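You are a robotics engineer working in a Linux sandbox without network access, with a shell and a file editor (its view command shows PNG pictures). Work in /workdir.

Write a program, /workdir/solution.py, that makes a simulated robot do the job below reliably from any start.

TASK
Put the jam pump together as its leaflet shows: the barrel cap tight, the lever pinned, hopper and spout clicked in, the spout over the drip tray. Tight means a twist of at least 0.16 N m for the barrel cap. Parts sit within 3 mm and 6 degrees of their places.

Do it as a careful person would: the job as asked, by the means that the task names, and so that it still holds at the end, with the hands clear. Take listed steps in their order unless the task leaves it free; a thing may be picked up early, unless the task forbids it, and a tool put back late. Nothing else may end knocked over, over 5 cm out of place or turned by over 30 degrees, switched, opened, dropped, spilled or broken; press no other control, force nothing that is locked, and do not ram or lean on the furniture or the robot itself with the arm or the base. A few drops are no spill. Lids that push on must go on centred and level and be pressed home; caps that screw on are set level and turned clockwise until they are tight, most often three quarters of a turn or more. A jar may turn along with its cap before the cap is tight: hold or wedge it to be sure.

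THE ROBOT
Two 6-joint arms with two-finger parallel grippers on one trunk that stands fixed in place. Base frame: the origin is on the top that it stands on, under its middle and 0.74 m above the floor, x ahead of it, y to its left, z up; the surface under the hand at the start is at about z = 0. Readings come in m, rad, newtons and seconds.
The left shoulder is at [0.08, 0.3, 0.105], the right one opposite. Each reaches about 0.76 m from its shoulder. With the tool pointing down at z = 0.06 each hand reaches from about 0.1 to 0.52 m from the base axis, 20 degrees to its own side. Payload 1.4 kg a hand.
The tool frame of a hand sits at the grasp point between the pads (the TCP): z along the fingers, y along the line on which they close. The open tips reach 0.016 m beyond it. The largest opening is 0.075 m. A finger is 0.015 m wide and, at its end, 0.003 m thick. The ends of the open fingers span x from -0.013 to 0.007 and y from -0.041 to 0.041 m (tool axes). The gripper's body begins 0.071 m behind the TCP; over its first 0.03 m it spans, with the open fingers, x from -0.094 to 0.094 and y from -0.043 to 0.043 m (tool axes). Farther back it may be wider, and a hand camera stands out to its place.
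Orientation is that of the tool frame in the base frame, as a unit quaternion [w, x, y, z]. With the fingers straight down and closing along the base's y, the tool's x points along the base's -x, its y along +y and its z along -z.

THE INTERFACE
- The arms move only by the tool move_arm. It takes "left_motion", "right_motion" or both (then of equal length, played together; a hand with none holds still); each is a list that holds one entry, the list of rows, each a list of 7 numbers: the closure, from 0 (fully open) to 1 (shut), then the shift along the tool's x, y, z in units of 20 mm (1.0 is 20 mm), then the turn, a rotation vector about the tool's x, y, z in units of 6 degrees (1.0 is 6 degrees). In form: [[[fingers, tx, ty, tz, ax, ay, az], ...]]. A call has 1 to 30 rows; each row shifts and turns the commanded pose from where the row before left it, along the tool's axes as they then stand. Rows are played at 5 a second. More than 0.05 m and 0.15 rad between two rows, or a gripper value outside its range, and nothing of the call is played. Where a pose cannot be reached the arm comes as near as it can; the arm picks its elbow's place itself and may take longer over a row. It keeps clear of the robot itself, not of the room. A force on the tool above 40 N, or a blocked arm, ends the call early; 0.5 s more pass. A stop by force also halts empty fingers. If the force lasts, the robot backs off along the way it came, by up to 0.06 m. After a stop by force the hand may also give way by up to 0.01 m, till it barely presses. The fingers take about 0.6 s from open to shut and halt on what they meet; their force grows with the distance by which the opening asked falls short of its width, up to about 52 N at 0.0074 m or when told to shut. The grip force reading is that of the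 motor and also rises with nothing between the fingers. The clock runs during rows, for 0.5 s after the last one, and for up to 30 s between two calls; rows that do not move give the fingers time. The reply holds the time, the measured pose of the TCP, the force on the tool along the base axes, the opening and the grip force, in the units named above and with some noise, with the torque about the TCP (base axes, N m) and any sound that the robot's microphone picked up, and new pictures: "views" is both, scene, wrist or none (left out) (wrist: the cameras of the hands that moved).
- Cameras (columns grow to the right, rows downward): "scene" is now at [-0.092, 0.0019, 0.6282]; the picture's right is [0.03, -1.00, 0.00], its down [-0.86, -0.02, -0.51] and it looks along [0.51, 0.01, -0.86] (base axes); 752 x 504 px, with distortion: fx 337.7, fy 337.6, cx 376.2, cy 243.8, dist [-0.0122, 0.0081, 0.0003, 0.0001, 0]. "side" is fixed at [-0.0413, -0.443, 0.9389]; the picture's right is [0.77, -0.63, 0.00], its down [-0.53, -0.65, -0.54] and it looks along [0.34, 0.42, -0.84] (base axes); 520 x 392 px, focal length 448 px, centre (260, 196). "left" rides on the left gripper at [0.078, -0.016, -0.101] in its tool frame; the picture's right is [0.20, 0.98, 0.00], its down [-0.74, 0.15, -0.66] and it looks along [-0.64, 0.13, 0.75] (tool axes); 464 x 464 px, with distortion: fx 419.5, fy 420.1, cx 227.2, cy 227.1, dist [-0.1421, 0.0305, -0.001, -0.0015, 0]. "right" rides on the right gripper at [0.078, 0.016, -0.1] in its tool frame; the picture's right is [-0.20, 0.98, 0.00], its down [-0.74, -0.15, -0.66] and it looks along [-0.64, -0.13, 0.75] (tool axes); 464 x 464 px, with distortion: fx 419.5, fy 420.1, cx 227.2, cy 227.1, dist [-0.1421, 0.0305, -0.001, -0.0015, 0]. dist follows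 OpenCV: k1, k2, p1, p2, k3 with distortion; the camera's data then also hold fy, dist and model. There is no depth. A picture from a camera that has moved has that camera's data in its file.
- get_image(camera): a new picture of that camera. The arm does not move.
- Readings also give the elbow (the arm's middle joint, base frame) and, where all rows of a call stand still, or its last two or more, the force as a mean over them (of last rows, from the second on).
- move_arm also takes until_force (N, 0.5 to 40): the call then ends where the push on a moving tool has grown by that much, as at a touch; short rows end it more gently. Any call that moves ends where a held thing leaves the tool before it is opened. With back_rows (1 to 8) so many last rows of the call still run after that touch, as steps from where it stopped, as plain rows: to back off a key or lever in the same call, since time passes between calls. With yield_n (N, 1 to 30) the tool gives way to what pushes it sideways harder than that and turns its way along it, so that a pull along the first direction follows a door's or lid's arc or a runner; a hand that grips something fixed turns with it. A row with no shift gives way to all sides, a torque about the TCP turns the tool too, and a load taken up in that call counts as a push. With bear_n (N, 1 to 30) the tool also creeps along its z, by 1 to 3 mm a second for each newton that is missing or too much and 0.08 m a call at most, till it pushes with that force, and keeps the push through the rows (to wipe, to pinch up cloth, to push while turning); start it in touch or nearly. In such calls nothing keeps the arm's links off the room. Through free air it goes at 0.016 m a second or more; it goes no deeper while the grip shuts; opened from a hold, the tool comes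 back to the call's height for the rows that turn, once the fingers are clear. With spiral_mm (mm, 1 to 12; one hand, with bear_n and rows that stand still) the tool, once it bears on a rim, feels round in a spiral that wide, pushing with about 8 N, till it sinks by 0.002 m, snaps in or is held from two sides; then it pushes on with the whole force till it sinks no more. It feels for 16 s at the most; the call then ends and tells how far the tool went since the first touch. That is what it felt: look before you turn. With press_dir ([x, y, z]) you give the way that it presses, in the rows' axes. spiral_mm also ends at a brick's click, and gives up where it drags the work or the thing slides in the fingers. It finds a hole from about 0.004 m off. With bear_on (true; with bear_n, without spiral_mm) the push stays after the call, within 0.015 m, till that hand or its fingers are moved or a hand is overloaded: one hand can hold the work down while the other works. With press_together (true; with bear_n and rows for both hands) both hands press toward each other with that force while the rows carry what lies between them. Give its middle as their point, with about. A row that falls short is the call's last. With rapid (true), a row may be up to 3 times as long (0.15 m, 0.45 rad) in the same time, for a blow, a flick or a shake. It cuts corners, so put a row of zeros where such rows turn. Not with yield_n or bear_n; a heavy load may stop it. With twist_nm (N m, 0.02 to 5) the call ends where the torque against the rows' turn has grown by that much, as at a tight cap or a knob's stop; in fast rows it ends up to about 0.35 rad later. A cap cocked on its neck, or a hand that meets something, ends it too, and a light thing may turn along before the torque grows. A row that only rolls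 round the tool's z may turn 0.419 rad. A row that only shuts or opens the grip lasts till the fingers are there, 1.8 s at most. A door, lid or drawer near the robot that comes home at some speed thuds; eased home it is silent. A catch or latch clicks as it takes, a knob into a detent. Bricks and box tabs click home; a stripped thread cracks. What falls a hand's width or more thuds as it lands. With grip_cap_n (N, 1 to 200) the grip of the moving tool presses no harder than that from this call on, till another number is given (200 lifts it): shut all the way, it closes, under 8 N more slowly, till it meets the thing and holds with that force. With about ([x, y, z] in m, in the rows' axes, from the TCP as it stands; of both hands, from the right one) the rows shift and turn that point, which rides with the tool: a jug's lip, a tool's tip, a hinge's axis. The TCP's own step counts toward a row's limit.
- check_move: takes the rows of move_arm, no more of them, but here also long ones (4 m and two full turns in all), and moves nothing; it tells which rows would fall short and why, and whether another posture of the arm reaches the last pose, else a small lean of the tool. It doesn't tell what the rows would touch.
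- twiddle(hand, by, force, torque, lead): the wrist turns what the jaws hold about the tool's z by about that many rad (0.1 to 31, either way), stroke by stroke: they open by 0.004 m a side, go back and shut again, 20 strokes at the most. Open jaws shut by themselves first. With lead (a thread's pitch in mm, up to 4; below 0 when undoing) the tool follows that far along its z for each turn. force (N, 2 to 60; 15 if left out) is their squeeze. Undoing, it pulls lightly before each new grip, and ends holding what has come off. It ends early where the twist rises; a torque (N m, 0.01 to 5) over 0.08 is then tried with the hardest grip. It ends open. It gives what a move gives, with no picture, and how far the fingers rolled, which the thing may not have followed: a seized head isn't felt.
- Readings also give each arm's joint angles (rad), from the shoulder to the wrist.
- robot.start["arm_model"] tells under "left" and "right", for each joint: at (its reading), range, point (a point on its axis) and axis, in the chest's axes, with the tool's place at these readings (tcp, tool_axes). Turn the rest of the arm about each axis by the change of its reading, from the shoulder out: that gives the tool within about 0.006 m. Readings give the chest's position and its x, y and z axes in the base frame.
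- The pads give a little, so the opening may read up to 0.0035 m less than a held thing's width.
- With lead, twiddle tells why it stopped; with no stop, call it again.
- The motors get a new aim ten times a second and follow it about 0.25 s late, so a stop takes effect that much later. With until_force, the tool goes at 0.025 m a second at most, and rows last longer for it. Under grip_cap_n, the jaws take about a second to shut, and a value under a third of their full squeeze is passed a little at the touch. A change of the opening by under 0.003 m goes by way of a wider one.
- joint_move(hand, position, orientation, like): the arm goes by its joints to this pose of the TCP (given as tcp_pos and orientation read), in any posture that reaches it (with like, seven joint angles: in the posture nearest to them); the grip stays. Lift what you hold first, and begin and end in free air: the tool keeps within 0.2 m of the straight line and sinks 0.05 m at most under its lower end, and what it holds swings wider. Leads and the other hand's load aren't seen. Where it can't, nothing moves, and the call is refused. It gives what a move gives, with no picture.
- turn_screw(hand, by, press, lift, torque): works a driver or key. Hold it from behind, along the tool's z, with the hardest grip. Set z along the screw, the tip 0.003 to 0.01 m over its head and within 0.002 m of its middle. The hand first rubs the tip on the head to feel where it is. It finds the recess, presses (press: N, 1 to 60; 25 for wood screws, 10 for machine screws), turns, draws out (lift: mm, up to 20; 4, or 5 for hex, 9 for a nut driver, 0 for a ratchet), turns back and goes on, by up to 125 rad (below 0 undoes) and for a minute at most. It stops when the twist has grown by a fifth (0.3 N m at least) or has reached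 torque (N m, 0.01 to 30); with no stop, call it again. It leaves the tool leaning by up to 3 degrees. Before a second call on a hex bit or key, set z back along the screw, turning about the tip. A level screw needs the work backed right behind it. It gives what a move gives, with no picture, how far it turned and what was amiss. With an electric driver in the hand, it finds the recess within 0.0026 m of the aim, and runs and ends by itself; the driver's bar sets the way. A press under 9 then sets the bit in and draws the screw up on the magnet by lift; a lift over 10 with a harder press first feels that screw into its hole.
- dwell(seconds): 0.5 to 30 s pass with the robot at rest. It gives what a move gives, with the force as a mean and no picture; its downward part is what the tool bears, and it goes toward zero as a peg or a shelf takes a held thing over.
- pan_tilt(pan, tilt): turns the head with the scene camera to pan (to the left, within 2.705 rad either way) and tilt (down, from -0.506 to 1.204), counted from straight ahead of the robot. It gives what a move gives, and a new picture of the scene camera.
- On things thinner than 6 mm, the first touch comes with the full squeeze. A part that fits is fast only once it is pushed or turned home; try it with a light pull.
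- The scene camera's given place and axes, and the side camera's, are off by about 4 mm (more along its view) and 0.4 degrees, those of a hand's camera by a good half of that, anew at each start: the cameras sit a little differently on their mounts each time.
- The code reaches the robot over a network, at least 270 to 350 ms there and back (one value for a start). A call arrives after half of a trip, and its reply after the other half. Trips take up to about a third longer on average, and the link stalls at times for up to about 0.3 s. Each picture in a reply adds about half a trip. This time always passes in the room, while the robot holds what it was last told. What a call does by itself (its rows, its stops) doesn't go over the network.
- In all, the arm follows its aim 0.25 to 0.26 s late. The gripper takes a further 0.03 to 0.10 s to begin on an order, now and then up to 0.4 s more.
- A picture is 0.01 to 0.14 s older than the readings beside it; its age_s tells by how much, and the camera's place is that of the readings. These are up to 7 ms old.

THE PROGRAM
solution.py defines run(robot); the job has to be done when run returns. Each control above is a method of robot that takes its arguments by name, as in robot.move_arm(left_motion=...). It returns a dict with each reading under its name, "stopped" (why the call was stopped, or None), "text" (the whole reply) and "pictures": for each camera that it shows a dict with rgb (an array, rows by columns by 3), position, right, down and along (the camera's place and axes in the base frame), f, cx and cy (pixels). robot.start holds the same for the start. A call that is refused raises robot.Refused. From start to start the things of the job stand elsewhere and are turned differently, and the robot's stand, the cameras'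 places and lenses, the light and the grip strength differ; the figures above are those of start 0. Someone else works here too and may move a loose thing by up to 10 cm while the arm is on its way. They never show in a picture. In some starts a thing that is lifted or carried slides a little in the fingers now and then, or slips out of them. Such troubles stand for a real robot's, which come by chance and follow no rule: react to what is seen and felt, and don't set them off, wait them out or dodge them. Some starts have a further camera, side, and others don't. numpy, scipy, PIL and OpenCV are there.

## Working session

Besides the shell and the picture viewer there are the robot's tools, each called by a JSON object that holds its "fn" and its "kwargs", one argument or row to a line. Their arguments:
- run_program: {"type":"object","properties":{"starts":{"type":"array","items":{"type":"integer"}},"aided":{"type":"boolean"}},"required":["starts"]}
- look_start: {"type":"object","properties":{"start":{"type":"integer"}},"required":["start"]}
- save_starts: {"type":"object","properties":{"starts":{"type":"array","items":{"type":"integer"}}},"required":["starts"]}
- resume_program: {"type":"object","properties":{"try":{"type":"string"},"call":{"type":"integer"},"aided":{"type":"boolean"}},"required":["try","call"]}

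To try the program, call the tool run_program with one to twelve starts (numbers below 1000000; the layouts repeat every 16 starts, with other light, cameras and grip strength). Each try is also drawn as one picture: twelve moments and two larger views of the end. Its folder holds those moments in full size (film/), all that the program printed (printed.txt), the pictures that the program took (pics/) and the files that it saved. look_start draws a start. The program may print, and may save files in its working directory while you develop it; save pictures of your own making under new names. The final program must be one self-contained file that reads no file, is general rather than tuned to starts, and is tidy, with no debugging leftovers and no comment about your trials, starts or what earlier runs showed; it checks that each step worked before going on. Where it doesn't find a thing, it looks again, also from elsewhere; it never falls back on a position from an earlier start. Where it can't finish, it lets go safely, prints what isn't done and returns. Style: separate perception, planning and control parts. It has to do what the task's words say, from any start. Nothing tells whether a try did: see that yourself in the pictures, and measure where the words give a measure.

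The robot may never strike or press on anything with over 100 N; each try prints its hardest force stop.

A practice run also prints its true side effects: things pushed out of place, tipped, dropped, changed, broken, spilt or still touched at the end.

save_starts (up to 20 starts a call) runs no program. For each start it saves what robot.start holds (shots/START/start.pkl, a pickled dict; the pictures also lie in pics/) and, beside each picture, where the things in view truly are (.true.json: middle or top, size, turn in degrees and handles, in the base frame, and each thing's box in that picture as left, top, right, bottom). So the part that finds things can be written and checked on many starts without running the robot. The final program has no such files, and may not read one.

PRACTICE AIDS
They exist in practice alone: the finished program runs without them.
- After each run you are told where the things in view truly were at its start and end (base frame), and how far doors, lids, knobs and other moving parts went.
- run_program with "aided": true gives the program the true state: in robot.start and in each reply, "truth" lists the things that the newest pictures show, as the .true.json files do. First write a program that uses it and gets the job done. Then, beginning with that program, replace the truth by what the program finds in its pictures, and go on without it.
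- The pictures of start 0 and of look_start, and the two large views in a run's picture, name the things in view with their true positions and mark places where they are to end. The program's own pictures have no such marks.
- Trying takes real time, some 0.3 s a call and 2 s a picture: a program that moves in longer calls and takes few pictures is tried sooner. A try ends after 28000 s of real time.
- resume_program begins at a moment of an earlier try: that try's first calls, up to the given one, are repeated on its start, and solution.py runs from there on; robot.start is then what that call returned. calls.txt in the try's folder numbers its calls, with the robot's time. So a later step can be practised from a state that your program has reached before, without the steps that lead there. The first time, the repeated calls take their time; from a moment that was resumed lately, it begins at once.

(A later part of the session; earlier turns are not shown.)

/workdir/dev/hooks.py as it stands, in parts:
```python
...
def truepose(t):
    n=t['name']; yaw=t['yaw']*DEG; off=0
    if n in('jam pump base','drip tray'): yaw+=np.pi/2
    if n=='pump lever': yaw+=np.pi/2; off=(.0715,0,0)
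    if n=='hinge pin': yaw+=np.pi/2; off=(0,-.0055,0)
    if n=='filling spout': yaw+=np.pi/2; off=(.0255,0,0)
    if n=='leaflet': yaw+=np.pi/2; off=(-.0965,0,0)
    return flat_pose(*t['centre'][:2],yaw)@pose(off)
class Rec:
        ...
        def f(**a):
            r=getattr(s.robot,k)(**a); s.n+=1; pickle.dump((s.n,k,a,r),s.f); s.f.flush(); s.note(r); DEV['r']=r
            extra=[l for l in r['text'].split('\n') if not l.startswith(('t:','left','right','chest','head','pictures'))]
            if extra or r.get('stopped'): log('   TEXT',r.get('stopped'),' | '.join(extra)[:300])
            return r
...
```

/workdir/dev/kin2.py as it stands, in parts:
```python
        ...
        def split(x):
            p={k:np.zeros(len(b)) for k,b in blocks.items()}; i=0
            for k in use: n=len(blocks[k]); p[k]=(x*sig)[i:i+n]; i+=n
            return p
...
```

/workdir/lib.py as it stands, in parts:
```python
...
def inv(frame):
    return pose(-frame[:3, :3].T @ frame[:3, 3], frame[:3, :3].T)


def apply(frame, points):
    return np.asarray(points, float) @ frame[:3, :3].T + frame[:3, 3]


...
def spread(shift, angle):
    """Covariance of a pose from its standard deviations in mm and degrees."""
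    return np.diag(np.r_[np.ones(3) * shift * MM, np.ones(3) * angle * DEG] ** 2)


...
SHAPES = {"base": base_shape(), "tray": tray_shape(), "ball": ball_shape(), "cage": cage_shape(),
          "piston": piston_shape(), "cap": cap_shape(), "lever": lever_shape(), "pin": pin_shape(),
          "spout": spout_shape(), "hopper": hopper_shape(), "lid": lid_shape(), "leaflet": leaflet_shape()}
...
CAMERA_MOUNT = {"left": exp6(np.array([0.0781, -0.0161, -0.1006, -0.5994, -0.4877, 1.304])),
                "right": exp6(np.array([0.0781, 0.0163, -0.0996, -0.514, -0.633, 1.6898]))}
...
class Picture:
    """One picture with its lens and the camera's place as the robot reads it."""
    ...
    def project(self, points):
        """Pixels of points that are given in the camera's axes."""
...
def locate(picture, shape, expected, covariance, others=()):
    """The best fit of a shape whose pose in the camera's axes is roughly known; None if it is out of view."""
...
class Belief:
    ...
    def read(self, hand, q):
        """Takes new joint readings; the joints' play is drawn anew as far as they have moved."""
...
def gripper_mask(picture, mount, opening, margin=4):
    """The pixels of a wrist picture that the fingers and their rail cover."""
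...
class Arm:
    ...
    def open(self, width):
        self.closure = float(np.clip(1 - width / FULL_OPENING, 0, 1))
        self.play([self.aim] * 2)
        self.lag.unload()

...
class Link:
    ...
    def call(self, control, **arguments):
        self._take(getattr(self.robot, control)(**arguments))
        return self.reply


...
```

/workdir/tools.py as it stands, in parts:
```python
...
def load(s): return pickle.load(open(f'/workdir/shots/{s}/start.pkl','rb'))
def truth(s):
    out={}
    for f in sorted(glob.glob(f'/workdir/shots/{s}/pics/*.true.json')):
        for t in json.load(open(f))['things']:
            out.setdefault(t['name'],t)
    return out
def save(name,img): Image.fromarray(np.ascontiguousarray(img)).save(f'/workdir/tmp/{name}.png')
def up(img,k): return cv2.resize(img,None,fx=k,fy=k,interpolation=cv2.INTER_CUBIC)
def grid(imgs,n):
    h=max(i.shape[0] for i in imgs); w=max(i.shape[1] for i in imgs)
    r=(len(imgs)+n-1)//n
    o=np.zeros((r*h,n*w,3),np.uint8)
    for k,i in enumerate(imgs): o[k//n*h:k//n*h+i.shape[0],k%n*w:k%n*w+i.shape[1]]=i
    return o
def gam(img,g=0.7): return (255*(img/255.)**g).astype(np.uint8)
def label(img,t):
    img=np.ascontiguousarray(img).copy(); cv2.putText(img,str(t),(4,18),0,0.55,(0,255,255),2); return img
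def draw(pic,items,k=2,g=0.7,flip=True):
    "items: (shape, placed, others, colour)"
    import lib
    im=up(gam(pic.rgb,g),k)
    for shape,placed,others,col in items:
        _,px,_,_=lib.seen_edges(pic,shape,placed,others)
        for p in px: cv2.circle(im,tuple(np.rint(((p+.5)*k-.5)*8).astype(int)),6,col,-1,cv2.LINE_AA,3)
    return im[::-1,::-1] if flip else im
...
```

```bash
cd /workdir; grep -v ' fit ' runs/013_start0/log.txt | sed -n '/set_cap/,/STEP lever/p' | cut -c1-170
```

```text
 260 CHECKPOINT set_cap
 260 stroke 76 30/30
 261    TEXT stopped in row 18 (right hand): the torque grew by the amount asked; the commanded pose is now the measured one stopped in row 18 (right hand): the torque gr
 261   tw 61 [  5.5 -52.6 104.2] F [0.4, 1.2, 1.5] T [0.1, -0.11, -0.05] lag [0. 0. 0. 0. 0. 0.] stopped in row 18 (right hand): the torque grew by the amount asked; the 
 261 CHECKPOINT stop_cap
 262 {'name': 'barrel cap', 'centre': [0.38, -0.048, 0.114], 'size': [0.05, 0.05, 0.018], 'yaw': 108.0, 'tilt': 0, 'foot_top_z': [0.105, 0.123]}
 266     settle 2 calls [-0.1 -0.8 -0.8] 0.40 deg sag [-1.  0. -3.  1. -2.  3.] play [1. 4. 2. 1. 1. 1.]
 267     shut w 49.3 F 41.1
 268     bear F2.0 at [  5.  -52.8 104.2] off [-0.3 -0.7 -0.5] rot [-0.2 -0.  -0.4] Fread [3.1 0.5 3.1] w 49.3 Tz 0.06
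 268 T 0.1 turned 0.4
 269     bear F2.0 at [  5.4 -53.2 104. ] off [ 0.1 -1.1 -0.6] rot [-0.2  0.2 -0.3] Fread [-1.3 -0.1  1.5] w 49.3 Tz 0.02
 269 T 0.2 turned 0.6
 270     bear F2.0 at [  4.8 -52.3 104. ] off [-0.5 -0.2 -0.6] rot [-0.2  0.2 -0.1] Fread [-0.8  0.4 -0. ] w 49.3 Tz 0.03
 270 T 0.2 turned 0.7
 271     bear F2.0 at [  5.  -53.1 104. ] off [-0.3 -1.  -0.6] rot [-0.2  0.2 -0.5] Fread [0.4 1.2 0.9] w 49.3 Tz 0.00
 271 T 0.3 turned 1.3
 272     bear F2.0 at [  4.8 -52.6 104. ] off [-0.5 -0.5 -0.6] rot [-0.3  0.3 -0.4] Fread [-1.6  0.4  0.2] w 49.3 Tz 0.06
 272 T 0.3 turned 1.6
 273     bear F2.0 at [  4.8 -52.8 103.9] off [-0.5 -0.7 -0.7] rot [-0.2  0.4 -0.4] Fread [-0.8 -0.4  1.5] w 49.3 Tz 0.02
 273 T 0.3 turned 2.0
 274     bear F2.0 at [  5.1 -53.2 103.9] off [-0.2 -1.1 -0.7] rot [-0.2  0.3 -1. ] Fread [1.  0.3 0.7] w 49.3 Tz 0.07
 274 T 0.4 turned 3.0
 275     bear F2.0 at [  4.8 -52.8 104. ] off [-0.5 -0.7 -0.6] rot [-0.1  0.3 -1.1] Fread [0.6 0.7 1.1] w 49.3 Tz 0.03
 275 T 0.4 turned 4.2
 276     bear F2.0 at [  4.9 -52.9 103.9] off [-0.4 -0.8 -0.7] rot [-0.2  0.4 -1. ] Fread [ 0.9 -0.3  2.1] w 49.3 Tz 0.03
 276 T 0.4 turned 5.1
 277     bear F2.0 at [  5.  -53.4 103.9] off [-0.3 -1.3 -0.8] rot [-0.4  0.5 -0.9] Fread [-1.2 -0.4  1.2] w 49.3 Tz 0.09
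 277 T 0.5 turned 6.0
 278     bear F2.0 at [  5.2 -53.3 103.9] off [-0.1 -1.2 -0.8] rot [-0.1  0.5 -1.8] Fread [0.5 0.1 1.2] w 49.3 Tz 0.02
 278 T 0.5 turned 7.8
 279     bear F2.0 at [  4.8 -52.8 104. ] off [-0.5 -0.7 -0.6] rot [-0.2  0.5 -1.6] Fread [1.9 2.3 3. ] w 49.3 Tz 0.08
 279 T 0.5 turned 9.4
 280     bear F2.0 at [  5.1 -53.4 103.8] off [-0.2 -1.3 -0.8] rot [-0.2  0.8 -1.5] Fread [-0.2  0.7  0.7] w 49.3 Tz 0.06
 280 T 0.6 turned 11.0
 281     bear F2.0 at [  5.  -53.2 103.8] off [-0.3 -1.1 -0.8] rot [ 0.   0.8 -2.4] Fread [0.5 0.5 1.8] w 49.3 Tz 0.02
 281 T 0.6 turned 13.4
 282     bear F2.0 at [  4.7 -53.3 103.8] off [-0.6 -1.2 -0.8] rot [-0.2  1.1 -2.4] Fread [1.2 0.2 1.6] w 49.3 Tz 0.06
 282 T 0.7 turned 15.9
 283     bear F2.0 at [  4.6 -53.4 103.7] off [-0.7 -1.3 -0.9] rot [ 0.   1.1 -2.5] Fread [0.2 1.2 1.7] w 49.3 Tz 0.05
 283 T 0.7 turned 18.4
 284     bear F2.0 at [  4.5 -53.3 103.8] off [-0.8 -1.2 -0.8] rot [-0.1  1.2 -2.6] Fread [0.  1.4 1.5] w 49.3 Tz 0.06
 284 T 0.8 turned 21.1
 285     bear F2.0 at [  4.8 -53.6 103.7] off [-0.5 -1.5 -0.9] rot [ 0.1  1.1 -3. ] Fread [0.2 0.6 1.4] w 49.3 Tz 0.05
 285 T 0.8 turned 24.2
 286     bear F2.0 at [  4.7 -53.7 103.7] off [-0.6 -1.6 -0.9] rot [-0.1  1.4 -3.5] Fread [-0.8  1.5  1.9] w 49.3 Tz 0.05
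 286 T 0.9 turned 27.8
 287     bear F2.0 at [  4.6 -53.7 103.7] off [-0.7 -1.6 -0.9] rot [-0.3  1.5 -4.1] Fread [-0.9  2.3  2.2] w 49.3 Tz 0.04
 287 T 1.0 turned 31.9
 288     bear F2.0 at [  4.6 -53.1 103.7] off [-0.7 -1.  -1. ] rot [ 0.3  1.5 -4.6] Fread [-0.5  2.6  0.9] w 49.3 Tz 0.01
 288 T 1.1 turned 36.7
 289     bear F2.0 at [  4.7 -53.1 103.6] off [-0.6 -1.  -1. ] rot [ 0.6  1.5 -4.9] Fread [-0.5  2.8  1.5] w 49.3 Tz 0.03
 289 T 1.2 turned 41.8
 290     bear F2.0 at [  4.2 -53.2 103.7] off [-1.1 -1.1 -0.9] rot [ 0.3  1.8 -5.6] Fread [-1.3  1.8  1.8] w 49.3 Tz 0.12
 290 T 1.3 turned 47.6
 291     bear F2.0 at [  4.2 -53.1 103.6] off [-1.1 -1.  -1.1] rot [ 0.7  1.8 -6.3] Fread [-2.8  2.4 -0.6] w 49.3 Tz 0.09
 291 T 1.4 turned 54.2
 294 {'name': 'barrel cap', 'centre': [0.38, -0.048, 0.113], 'size': [0.05, 0.05, 0.018], 'yaw': 55.0, 'tilt': 0, 'foot_top_z': [0.104, 0.122]}
 296 CHECKPOINT cap
 296 STEP lever
```

```bash
cd /workdir; sed -n '/STEP lever/,$p' runs/013_start0/log.txt | grep -v 'fit . \(leaflet\|cage\|tray\|piston\|lid\|hopper\|cap\)' | cut -c1-175
```

```text
 296 STEP lever
 296   MOVE lever 1.35 right ('10/10', array([-53.2,  -0. ,  20. ])) (array([109.3,  35.1]), 150)
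 297     route right 2 0.0s
 300      fit r lever OK  sup 0.89 n 203 sur 0.7 d [2.8 0.6 0. ] [-0.1 -0.  -0. ] 0.2s vs truth [-2.1 -1.2 -0.1]
 301     settle 1 calls [ 0.6  2.  -0.9] 0.43 deg sag [-2. -1.  0.  1.  0.  1.] play [1. 4. 2. 1. 1. 1.]
 302      fit r lever OK  sup 0.86 n 223 sur 0.5 d [ 0.1  0.1 -0. ] [-0.1  0.   0. ] 0.1s vs truth [-2.1 -1.3 -0.1]
 303     settle 1 calls [0.6 0.4 0.1] 0.10 deg sag [-3. -2.  2.  0. -0.  0.] play [1. 4. 3. 1. 1. 1.]
 304     shut w 11.9 F 31.9
 306      fit r lever OK  sup 0.79 n 111 sur 1.8 d [-0.9  0.   0.4] [-1.1  1.2  0.1] 0.2s vs truth [-1.9 -1.5 -1.5]
 306     route right 3 0.6s
 310      fit r lever OK  sup 0.85 n 112 sur 0.6 d [-0.1  0.1 -0.2] [0.1 0.4 0. ] 0.1s vs truth [-3.9  1.1  0. ]
 313     settle 3 calls [-0.4 -0.5 -0.8] 0.20 deg sag [-3. -5. -7.  2. -3.  2.] play [1. 5. 3. 1. 1. 1.]
 314     bear F0.0 at [-212.7   22.3   20.2] off [ 0.8 -1.  -0.5] rot [ 0.  -0.1 -0.2] Fread [ 0.6  0.8 -2.6] w 11.9 Tz -0.01
 315     bear F0.0 at [-213.3   23.1   18.9] off [ 0.3 -0.2  1.8] rot [ 0.2 -0.2 -0.1] Fread [0.2 0.7 0.7] w 11.9 Tz -0.02
 316     bear F0.0 at [-212.9   23.    18.4] off [ 0.7 -0.3  2.5] rot [ 0.2 -0.2 -0.1] Fread [0.2 0.9 1.8] w 11.9 Tz -0.03
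 317     bear F2.5 at [-213.7   23.3   18.1] off [-0.1  0.   2.7] rot [ 0.2 -0.3  0.1] Fread [-1.4 -1.6  2.4] w 11.9 Tz 0.07
 319    pushed, short 0.3
 322      fit r lever OK  sup 0.83 n 166 sur 0.8 d [-1.5  0.2  0.4] [-0.1 -0.  -0.3] 0.2s vs truth [-2.2  1.5 -0.1]
 322   MOVE lever 1.27 right ('150/35', array([-62.1,   0. ,  20.1])) False
 323     route right 1 0.0s
 326      fit r lever OK  sup 0.73 n 178 sur 1.6 d [ 2.8  0.2 -1.1] [ 0.2 -0.   0.2] 0.2s vs truth [-3.8  3.5 -0.2]
 326      fit r spout OK  sup 0.65 n 135 sur 0.8 d [0.9 0.8 0.7] [ 0.  -0.1 -0. ] 0.1s vs truth [-3.8  2.3 -1. ]
 329     settle 3 calls [-0.2  0.2 -1.2] 0.14 deg sag [ 1. -1. -1. -1. -2.  5.] play [1. 3. 3. 2. 1. 1.]
 330      fit r lever OK  sup 0.67 n 219 sur 1.6 d [ 1.1  0.8 -0.3] [ 0.2 -0.1  0.2] 0.1s vs truth [-3.9  2.9 -0.2]
 330      fit r spout OK  sup 0.65 n 132 sur 1.4 d [-0.7  0.9  0.2] [ 0.  -0.   0.1] 0.0s vs truth [-3.9  2.2 -1. ]
 333     settle 3 calls [-0.6 -0.3  0.9] 0.16 deg sag [ 1. -1. -2. -0. -3.  6.] play [1. 3. 3. 2. 1. 1.]
 334     shut w 11.9 F 33.4
 336      fit r lever OK  sup 0.90 n 112 sur 1.1 d [-1.3  0.   0.6] [-0.5 -0.  -0. ] 0.2s vs truth [-3.4  0.4  0.7]
 336 CHECKPOINT held_lever
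 336     route right 3 0.1s
 340      fit r lever OK  sup 0.79 n 113 sur 3.9 d [-0.6  0.6 -1.3] [ 0.2 -0.1  0.2] 0.1s vs truth [1.2 0.3 1.2]
 340      fit r base OK  sup 0.88 n 132 sur 1.1 d [ 0.2 -0.8 -0.2] [-0.1  0.  -0.2] 0.1s vs truth [-1.8  1.1 -0.5]
 345     settle 5 calls [-1.4 -1.2 -3.9] 0.63 deg sag [  0.  -4. -11.  -3.   6.   4.] play [1. 2. 2. 2. 1. 1.]
 346      fit r lever OK  sup 0.85 n 112 sur 1.7 d [-0.   0.2 -0.6] [ 0.1 -0.1 -0. ] 0.1s vs truth [0.8 0.4 0.6]
 346      fit r base OK  sup 0.92 n 168 sur 1.4 d [ 1.1 -0.   0.4] [ 0.  -0.3 -0.1] 0.1s vs truth [-1.8  1.1 -0.5]
 349     settle 3 calls [-0.2 -0.2 -0.3] 0.17 deg sag [ -0.  -4. -10.  -6.   6.   3.] play [1. 2. 1. 1. 2. 0.]
 350      fit r lever OK  sup 0.86 n 112 sur 0.8 d [-0.1  0.1 -0.3] [ 0.  0. -0.] 0.1s vs truth [0.1 1.1 0.1]
 350      fit r base OK  sup 0.90 n 158 sur 0.8 d [0.3 0.3 0.1] [ 0.  -0.1 -0. ] 0.1s vs truth [-1.8  1.1 -0.5]
 352     settle 2 calls [0.6 0.3 1.1] 0.14 deg sag [-0. -5. -7. -7.  5.  3.] play [1. 3. 2. 2. 2. 1.]
 352    lined up 0/35 in hand [-36.6   0.4  52.8] [  -0.3 -144.9   -0. ] Fread [-0.1, 0.7, -2.3]
 353     bear F0.0 at [ 70.4 -51.3 168.1] off [-0.3  0.8  0.6] rot [-0.1 -0.   0. ] Fread [ 0.1 -0.  -1.9] w 11.8 Tz 0.02
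 354     bear F0.0 at [ 71.  -51.5 164.6] off [ 0.3  0.7 -0.5] rot [-0.1 -0.   0. ] Fread [ 0.9  1.7 -0.6] w 11.8 Tz 0.00
 355     bear F0.0 at [ 71.1 -51.9 160.9] off [ 0.4  0.2 -0.7] rot [-0.1  0.1 -0. ] Fread [ 0.6  1.  -0.8] w 11.8 Tz -0.01
 356     bear F0.0 at [ 71.6 -50.3 160.5] off [0.9 1.8 2.6] rot [ 0.2 -0.4 -0. ] Fread [2.1 1.6 0.5] w 11.8 Tz 0.07
 357     bear F2.5 at [ 72.5 -51.3 160.2] off [1.8 0.8 2.7] rot [-0.  -0.6  0. ] Fread [0.1 0.6 1.4] w 11.8 Tz -0.04
 358     bear F5.0 at [ 71.4 -52.3 154.3] off [ 0.7 -0.2 -2.9] rot [-0.  -0.   0.1] Fread [1.1 1.1 3.3] w 11.7 Tz 0.01
 359     bear F5.0 at [ 70.2 -50.6 148.4] off [-0.5  1.5 -2.9] rot [-0.  -0.   0.3] Fread [2.3 0.5 3.3] w 12.0 Tz 0.04
 360     bear F5.0 at [ 71.2 -52.3 147.9] off [ 0.5 -0.2  2.5] rot [ 0.1 -0.   0. ] Fread [0.2 0.7 6. ] w 11.8 Tz -0.01
 361    pushed, short 6.9
 365      fit r base OK  sup 0.87 n 146 sur 0.7 d [ 0.1 -0.3  0.5] [ 0.  -0.  -0.1] 0.2s vs truth [-1.8  1.2 -0.5]
 365      fit r lever OK  sup 0.74 n 145 sur 3.4 d [-0.5 -0.5  4.7] [-0.6  2.8 -2.2] 0.1s vs truth [-0.7  2.1 12. ]
 365    now [-0.6 -0.8 10.6] [-0.5  3.3 -2.1] {'name': 'pump lever', 'centre': [0.386, -0.047, 0.151], 'size': [0.018, 0.163, 0.018], 'yaw': -85.0, 'tilt': 13, 'foot_top_z': [
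 365 CHECKPOINT lever
 365 STEP pin
 365   MOVE pin 0.91 right ('-84/-20', array([  0. , -16.8,  19.9])) False
 366     route right 2 0.1s
 369      fit r pin OK  sup 0.82 n 184 sur 0.6 d [ 0.4 -1.2 -0.2] [-0.1  0.  -0. ] 0.1s vs truth [-0.5 -1.  -0.6]
 370     settle 1 calls [ 0.2 -1.5 -1.8] 0.40 deg sag [ 3. -4.  1. -0.  0.  0.] play [1. 3. 2. 2. 2. 1.]
 371      fit r pin OK  sup 0.80 n 184 sur 1.2 d [-0.5 -0.2  0.1] [-0.1  0.  -0. ] 0.1s vs truth [-0.7 -1.1 -0.5]
 373     settle 2 calls [-1.   0.8  0.3] 0.43 deg sag [ 1. -4.  1.  2. -1.  3.] play [1. 2. 2. 2. 1. 1.]
 374     shut w 20.8 F 30.3
 376      fit r pin OK  sup 0.82 n 143 sur 1.7 d [0.1 0.2 1.3] [ 2.7  0.7 -0.3] 0.1s vs truth [-0.3 -1.4  1.1]
 376 CHECKPOINT held_pin
 376     route right 1 0.0s
 378      fit r pin OK  sup 0.74 n 144 sur 0.6 d [0.  0.1 0.3] [ 0.1  0.2 -0.2] 0.1s vs truth [-1.9  0.1  1.1]
 378      fit r base OK  sup 0.81 n 60 sur 1.1 d [-0.9  1.  -0.5] [0.1 0.1 0.1] 0.1s vs truth [-1.8  1.2 -0.5]
 383     settle 5 calls [-0.   0.5  0.3] 0.16 deg sag [-0. -5.  2. -0.  0.  4.] play [1. 2. 2. 1. 1. 1.]
 384      fit r pin OK  sup 0.75 n 144 sur 0.6 d [-0.1 -0.  -0.2] [0.2 0.1 0.2] 0.1s vs truth [-1.6 -0.5  0.7]
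 384      fit r base OK  sup 0.79 n 211 sur 1.1 d [-1.   0.2 -0.1] [0.1 0.1 0.1] 0.1s vs truth [-1.8  1.1 -0.5]
 388     settle 4 calls [ 0.2 -0.3 -0.8] 0.17 deg sag [-1. -5.  0.  1.  0.  3.] play [1. 2. 2. 1. 1. 1.]
 389      fit r pin OK  sup 0.79 n 143 sur 0.3 d [-0.  -0.  -0.1] [0.  0.  0.1] 0.1s vs truth [-1.5 -0.1  0.6]
 389      fit r base OK  sup 0.79 n 205 sur 0.9 d [-0.5  0.4  0. ] [0.1 0.  0.1] 0.1s vs truth [-1.8  1.1 -0.5]
 393     settle 4 calls [ 0.1 -0.2 -0.3] 0.18 deg sag [-1. -5.  0. -0.  0.  2.] play [0. 2. 2. 1. 1. 1.]
 393    lined up -90/-22/41 in hand [ 8.8 -0.1 23.4] [118.  118.9  18.9] Fread [0.3, -0.3, -0.4]
 394     bear F0.0 at [ 80.5 -81.4 148.9] off [-0.1 -0.4  0.5] rot [ 0.2 -0.1  0. ] Fread [-2.1  0.4 -0.9] w 20.8 Tz 0.03
 395     bear F0.0 at [ 79.9 -79.3 149. ] off [-0.8 -1.   0.6] rot [ 0.3 -0.1  0. ] Fread [-1.  -0.3  0.3] w 20.8 Tz -0.01
 396     bear F0.0 at [ 79.7 -77.9 148.8] off [-1.  -1.6  0.4] rot [ 0.3 -0.  -0. ] Fread [-1.4  0.4 -0.3] w 20.8 Tz 0.02
 397     bear F0.0 at [ 80.1 -77.8 148.4] off [-0.6 -2.8 -0. ] rot [ 0.1 -0.  -0.2] Fread [-1.7 -1.8 -0.1] w 20.8 Tz 0.02
 398     bear F2.5 at [ 80.3 -77.9 147.9] off [-0.4 -3.1 -0.5] rot [-0.4  0.2 -0.6] Fread [-0.7 -4.7  0.4] w 20.8 Tz -0.06
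 399     bear F5.0 at [ 80.  -78.  147.5] off [-0.7 -3.2 -0.9] rot [-0.5  0.2 -0.4] Fread [-1.3 -6.7  0.1] w 20.8 Tz 0.03
 400     bear F7.5 at [ 80.  -78.  147.2] off [-0.7 -3.  -1.2] rot [-0.5  0.1 -0.4] Fread [-0.7 -8.7 -0.5] w 20.8 Tz 0.00
 401     bear F10.0 at [ 80.  -78.6 146.7] off [-0.7 -3.5 -1.7] rot [-0.7  0.1 -0.5] Fread [ -0.5 -12.2  -0.9] w 20.8 Tz -0.06
 402     bear F12.5 at [ 79.9 -78.6 146.5] off [-0.8 -3.  -1.9] rot [-0.7  0.2 -0.6] Fread [  0.4 -14.3   0.6] w 20.8 Tz -0.08
 403     bear F14.0 at [ 79.8 -78.8 146.1] off [-0.9 -3.2 -2.3] rot [-0.8  0.3 -0.4] Fread [ -0.3 -14.2   0.4] w 20.8 Tz -0.18
 405    pushed, short 33.8
 407    TEXT None heard: thud
 409      fit r base OK  sup 0.79 n 59 sur 0.9 d [-0.1 -0.6 -0.7] [-0.   0.1 -0.1] 0.2s vs truth [-1.8  1.1 -0.5]
 409      fit r pin BAD sup 0.55 n 135 sur 4.7 d [-0.1  6.6 -1.9] [ 2.9 -0.3 -1.7] 0.1s vs truth [-52.8  18.3 134.2]
 409    now [  5.4 -33.8   1.9] [ -0.4 -40.2   0.1] {'name': 'hinge pin', 'centre': [0.511, -0.102, 0.014], 'size': [0.019, 0.022, 0.055], 'yaw': -6.0, 'tilt': 100, 'foot_top_
 409 CHECKPOINT pin
 409 STEP spout
 409   MOVE spout 0.52 right ('60/45/9', array([-5.1, -1.4, 35.3])) (array([192.3,  12.9]), 30)
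 410     route right 3 1.9s
 414      fit r spout OK  sup 0.77 n 111 sur 1.8 d [-2.6  1.1 -0.6] [-0.  -0.   4.4] 0.2s vs truth [-4.7  0.  -1. ]
 416     settle 2 calls [-0.1 -1.6 -1.3] 0.37 deg sag [-2.  2. -7.  4.  0.  0.] play [1. 2. 2. 1. 1. 0.]
 417      fit r spout BAD sup 0.55 n 188 sur 2.7 d [ 2.  -1.5  0. ] [ 0.  -0.  -0.7] 0.1s vs truth [-4.2  0.2 -1. ]
 418     settle 1 calls [ 0.1 -0.1 -0.6] 0.36 deg sag [-2.  2. -6.  3.  0.  1.] play [1. 2. 3. 2. 1. 1.]
 419     shut w 20.7 F 40.3
 421      fit r spout BAD sup 0.54 n 118 sur 2.3 d [-2.4 -0.5  0.1] [-0.8  4.2  0.9] 0.2s vs truth [-3.8  0.8 -0.8]
 421      fit r spout OK  sup 0.58 n 105 sur 2.3 d [ 1.7  0.1 -1.7] [-1.3  5.5  1.3] 0.3s vs truth [-1.5  3.5 -0.2]
 421     route right 1 0.0s
 423      fit r spout OK  sup 0.57 n 107 sur 0.8 d [ 0.1  0.2 -0.1] [ 0.2  0.3 -0.1] 0.1s vs truth [ 2.7  3.1 -0.6]
 424     settle 1 calls [ 0.8 -0.3  0.2] 0.55 deg sag [ 2. -0. -9.  3.  6.  6.] play [1. 2. 3. 2. 1. 1.]
 425     bear F0.0 at [-184.6   17.8   40.3] off [ 0.3  0.1 -0. ] rot [-0.  -0.1 -0.2] Fread [ 0.1  0.9 -0.2] w 20.7 Tz 0.07
 426     bear F0.0 at [-184.4   17.5   35.9] off [ 0.6 -0.3 -1.4] rot [-0.3  0.2 -0.2] Fread [-0.1 -0.4 -0.9] w 20.7 Tz -0.01
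 427     bear F0.0 at [-184.7   19.4   35.7] off [0.2 1.7 1.6] rot [ 0.1 -0.1  0. ] Fread [ 0.6 -0.5  0.2] w 20.7 Tz 0.02
 428     bear F2.5 at [-182.6   18.9   36.2] off [2.3 1.2 2. ] rot [ 0.4 -0.2 -0.5] Fread [-0.9 -1.4  1.5] w 20.7 Tz -0.04
 430    pushed, short -0.4
 433      fit r spout BAD sup 0.39 n 84 sur 4.4 d [ -5.7 -13.4  -2.6] [-0.3  0.3 -6.7] 0.1s vs truth [18. -7. 12.]
 433   MOVE spout 0.57 left ('15/25', array([-2.9,  0.8, 36.5])) False
 434     route right 2 0.1s
 436     route left 1 0.0s
 438      fit l spout BAD sup 0.23 n 171 sur 3.5 d [15.1  3.5  0.4] [-0.1 -0.   9.9] 0.2s vs truth [18. -7. 12.]
 438 Traceback (most recent call last):
  File "solution.py", line 1970, in run
    m=P.next_move(st); H.take(m)
                       ~~~~~~^^^
  File "solution.py", line 1754, in take
    raise Trouble(f"the {move.name} is not where it was")
<run_path>.Trouble: the spout is not where it was
```

```bash
cd /workdir && cat > dev/pics.py <<'E'
"usage: pics.py run call[:name,name] ... -> tmp/a.png ; overlays the fitted shapes"
import sys; sys.path.insert(0,'/workdir')
from dev.rec import *
from tools import *
import lib
run=sys.argv[1]; R={n:r for n,k,a,r in read(run)}
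try: F=pickle.load(open(f'/workdir/runs/{run}/fits.pkl','rb')) or []
except Exception: F=[]
ims=[]; K=float(os.environ.get('K',1))
for a in sys.argv[2:]:
    n,_,names=a.partition(':'); n=int(n); r=R[n]
    for cam,d in r['pictures'].items():
        p=lib.Picture(d); items=[(lib.SHAPES[f[2]],f[4],(),(0,255,0) if f[5] else (255,0,0)) for f in F if f[0]==n and f[2] in names.split(',') and f[4] is not None]
        ims.append(label(draw(p,items,k=K,flip=cam in lib.HANDS),n))
save('a',grid(ims,int(os.environ.get('N',3))))
E
python dev/pics.py 013_start0 350 362 365 389 406 409; grep -n "" runs/013_start0/calls.txt | sed -n '360,367p' | cut -c1-150
```

```text
360:360 651.2 s move_arm
361:361 652.5 s move_arm
362:362 653.6 s move_arm
363:363 655.4 s move_arm
364:364 658.1 s move_arm
365:365 659.2 s move_arm
366:366 661.4 s move_arm
367:367 663.8 s move_arm
```

View /workdir/tmp/a.png

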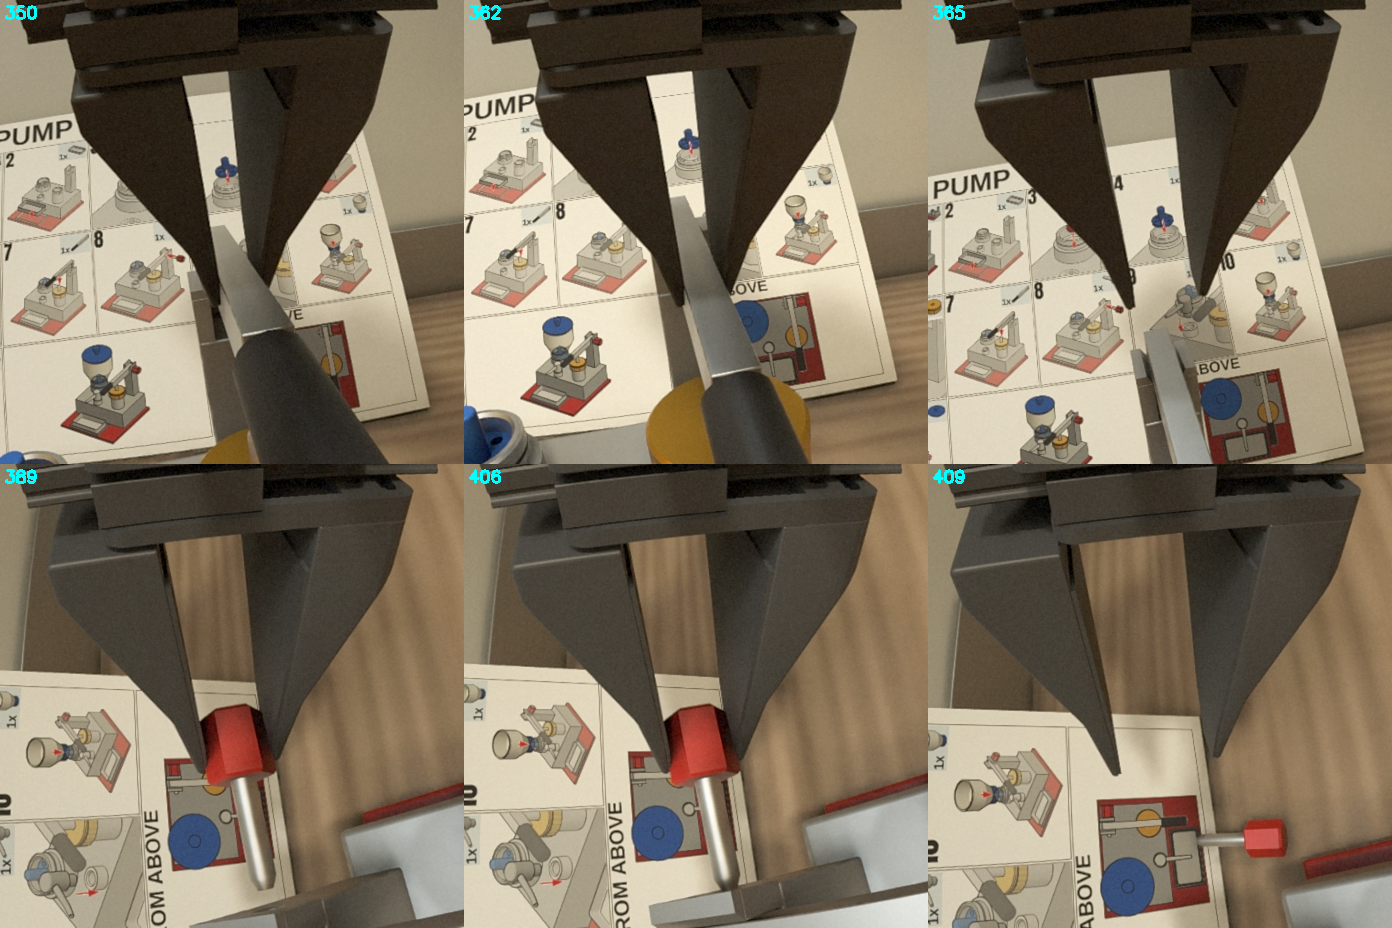

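```bash
cd /workdir
python - <<'E'
import sys; sys.path.insert(0,'/workdir')
from tools import *
for n,t in truth(0).items(): print(n,t['size'],t.get('foot_top_z'),{k:v for k,v in t.items() if k not in('name','centre','size','yaw','tilt','foot_top_z','box')})
import pickle
S=pickle.load(open('runs/007_start4/shots.pkl','rb')); print([(i,s[0]) for i,s in enumerate(S)])
ims=[]
from dev.rec import read
R={n:r for n,k,a,r in read('013_start0')}
for n in (414,417,421,433): 
    im=list(R[n]['pictures'].values())[0]['rgb'][::-1,::-1]; ims.append(label(gam(im),n))
k=0
for name,h,r in S:
    if 'spout' in name and k<4: ims.append(label(gam(r['pictures'][h]['rgb'][::-1,::-1]),name)); k+=1
save('a',grid([i[130:464,40:420] for i in ims],4))
E
```

```text
jam pump base [0.196, 0.196, 0.165] [0.0, 0.165] {}
drip tray [0.096, 0.052, 0.017] [0.0, 0.017] {}
valve ball [0.016, 0.016, 0.016] [0.0, 0.016] {}
valve cage [0.035, 0.035, 0.03] [0.0, 0.03] {}
pump piston [0.026, 0.026, 0.08] [0.0, 0.08] {}
pump lever [0.018, 0.163, 0.018] [0.0, 0.018] {}
hinge pin [0.019, 0.022, 0.055] [0.0, 0.019] {}
hopper lid [0.096, 0.096, 0.033] [0.0, 0.033] {}
barrel cap [0.05, 0.05, 0.018] [0.0, 0.018] {}
filling spout [0.022, 0.073, 0.041] [0.0, 0.041] {}
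jam hopper [0.094, 0.092, 0.104] [0.0, 0.104] {}
sliding lid [0.066, 0.063, 0.027] [0.0, 0.027] {}
leaflet [0.42, 0.193, 0.265] [0.0, 0.265] {}
[(0, 'filling spout'), (1, 'filling spout'), (2, 'filling spout'), (3, 'filling spout'), (4, 'filling spout'), (5, 'filling spout'), (6, 'filling spout'), (7, 'filling spout'), (8, 'filling spout'), (9, 'jam hopper'), (10, 'jam hopper'), (11, 'jam hopper'), (12, 'jam hopper'), (13, 'jam hopper'), (14, 'jam hopper'), (15, 'jam hopper'), (16, 'jam hopper'), (17, 'jam hopper'), (18, 'valve ball'), (19, 'valve ball'), (20, 'valve cage'), (21, 'valve cage'), (22, 'valve cage'), (23, 'valve cage'), (24, 'valve cage'), (25, 'drip tray'), (26, 'drip tray'), (27, 'drip tray'), (28, 'drip tray'), (29, 'drip tray'), (30, 'pump lever'), (31, 'pump lever'), (32, 'pump lever'), (33, 'pump lever'), (34, 'pump lever'), (35, 'pump lever'), (36, 'pump lever'), (37, 'pump lever'), (38, 'pump lever'), (39, 'barrel cap'), (40, 'barrel cap'), (41, 'barrel cap'), (42, 'barrel cap'), (43, 'barrel cap'), (44, 'pump piston'), (45, 'pump piston'), (46, 'pump piston'), (47, 'pump piston'), (48, 'pump piston'), (49, 'hinge pin'), (50, 'hinge pin'), (51, 'hinge pin'), (52, 'hinge pin'), (53, 'hinge pin')]
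```

View /workdir/tmp/a.png

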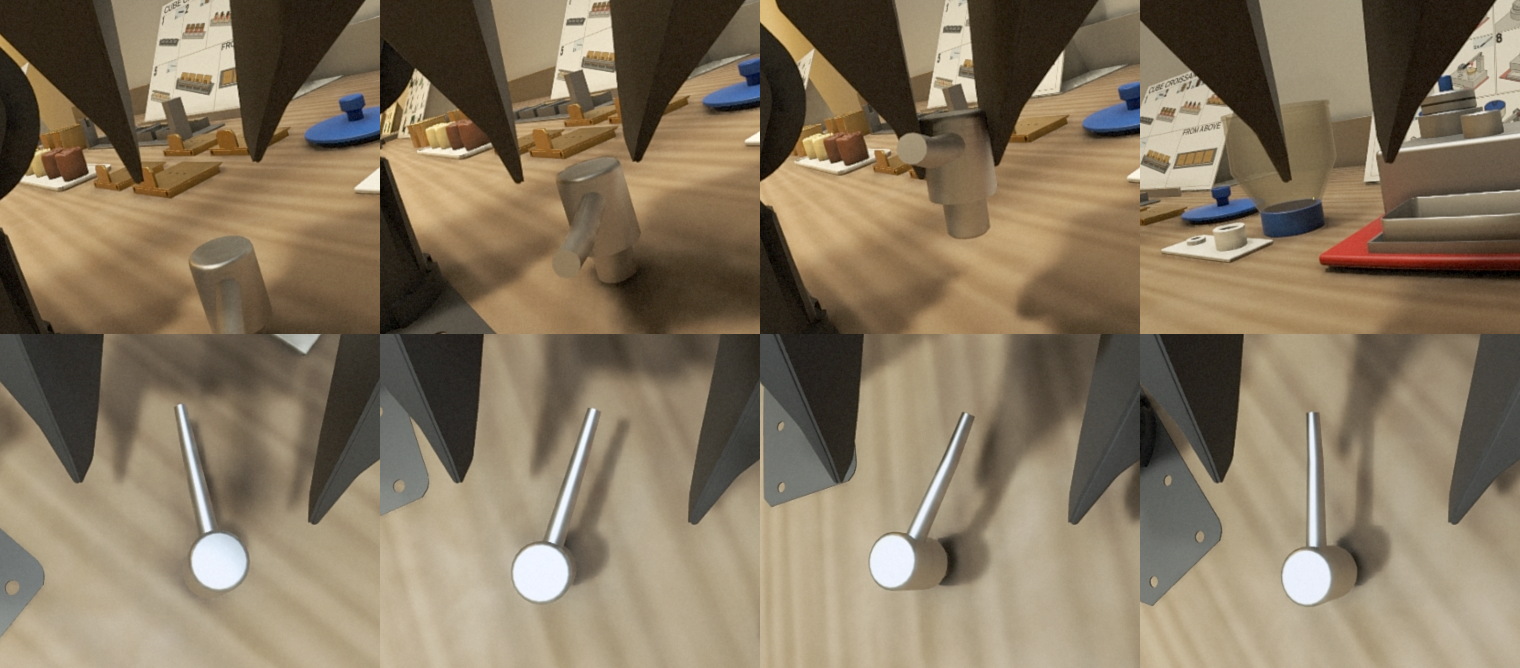

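```bash
cd /workdir && cat > tmp/v.py <<'E'
import sys; sys.path.insert(0,'/workdir')
from dev.rec import *
from tools import *
import lib
S=pickle.load(open('runs/007_start4/shots.pkl','rb')); T=truepose(truth(4)['filling spout']); ims=[]
for name,h,r in S[4:9]:
    p=lib.Picture(r['pictures'][h]); p.blocked=lib.gripper_mask(p,lib.CAMERA_MOUNT[h],r[h+'_width'])
    e=lib.inv(p.frame)@T; f=lib.locate(p,lib.SHAPES['spout'],e,lib.spread(5,2)); print(f.support,f.count)
    c=p.project(lib.apply(f.placed,(-.02,0,.02))); x,y=np.clip(c,100,363).astype(int)
    im=draw(p,[(lib.SHAPES['spout'],f.placed,(),(0,255,0))],k=2,flip=False); ims.append(im[2*y-200:2*y+200,2*x-200:2*x+200][::-1,::-1])
R={n:r for n,k,a,r in read('013_start0')}
for n in (417,421):
    p=lib.Picture(R[n]['pictures']['right']); e=lib.inv(p.frame)@truepose(truth(0)['filling spout'])
    ims.append(up(gam(p.rgb[::-1,::-1]),2)[(520 if n==417 else 420):(920 if n==417 else 820),300:700])
save('a',grid(ims,4))
E
python tmp/v.py
```

```text
0.7747930623139788 175
0.7691354220182831 167Traceback (most recent call last):
  File "/workdir/tmp/v.py", line 8, in <module>
    e=lib.inv(p.frame)@T; f=lib.locate(p,lib.SHAPES['spout'],e,lib.spread(5,2)); print(f.support,f.count)
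                                                                                       ^^^^^^^^^
AttributeError: 'NoneType' object has no attribute 'support'
```

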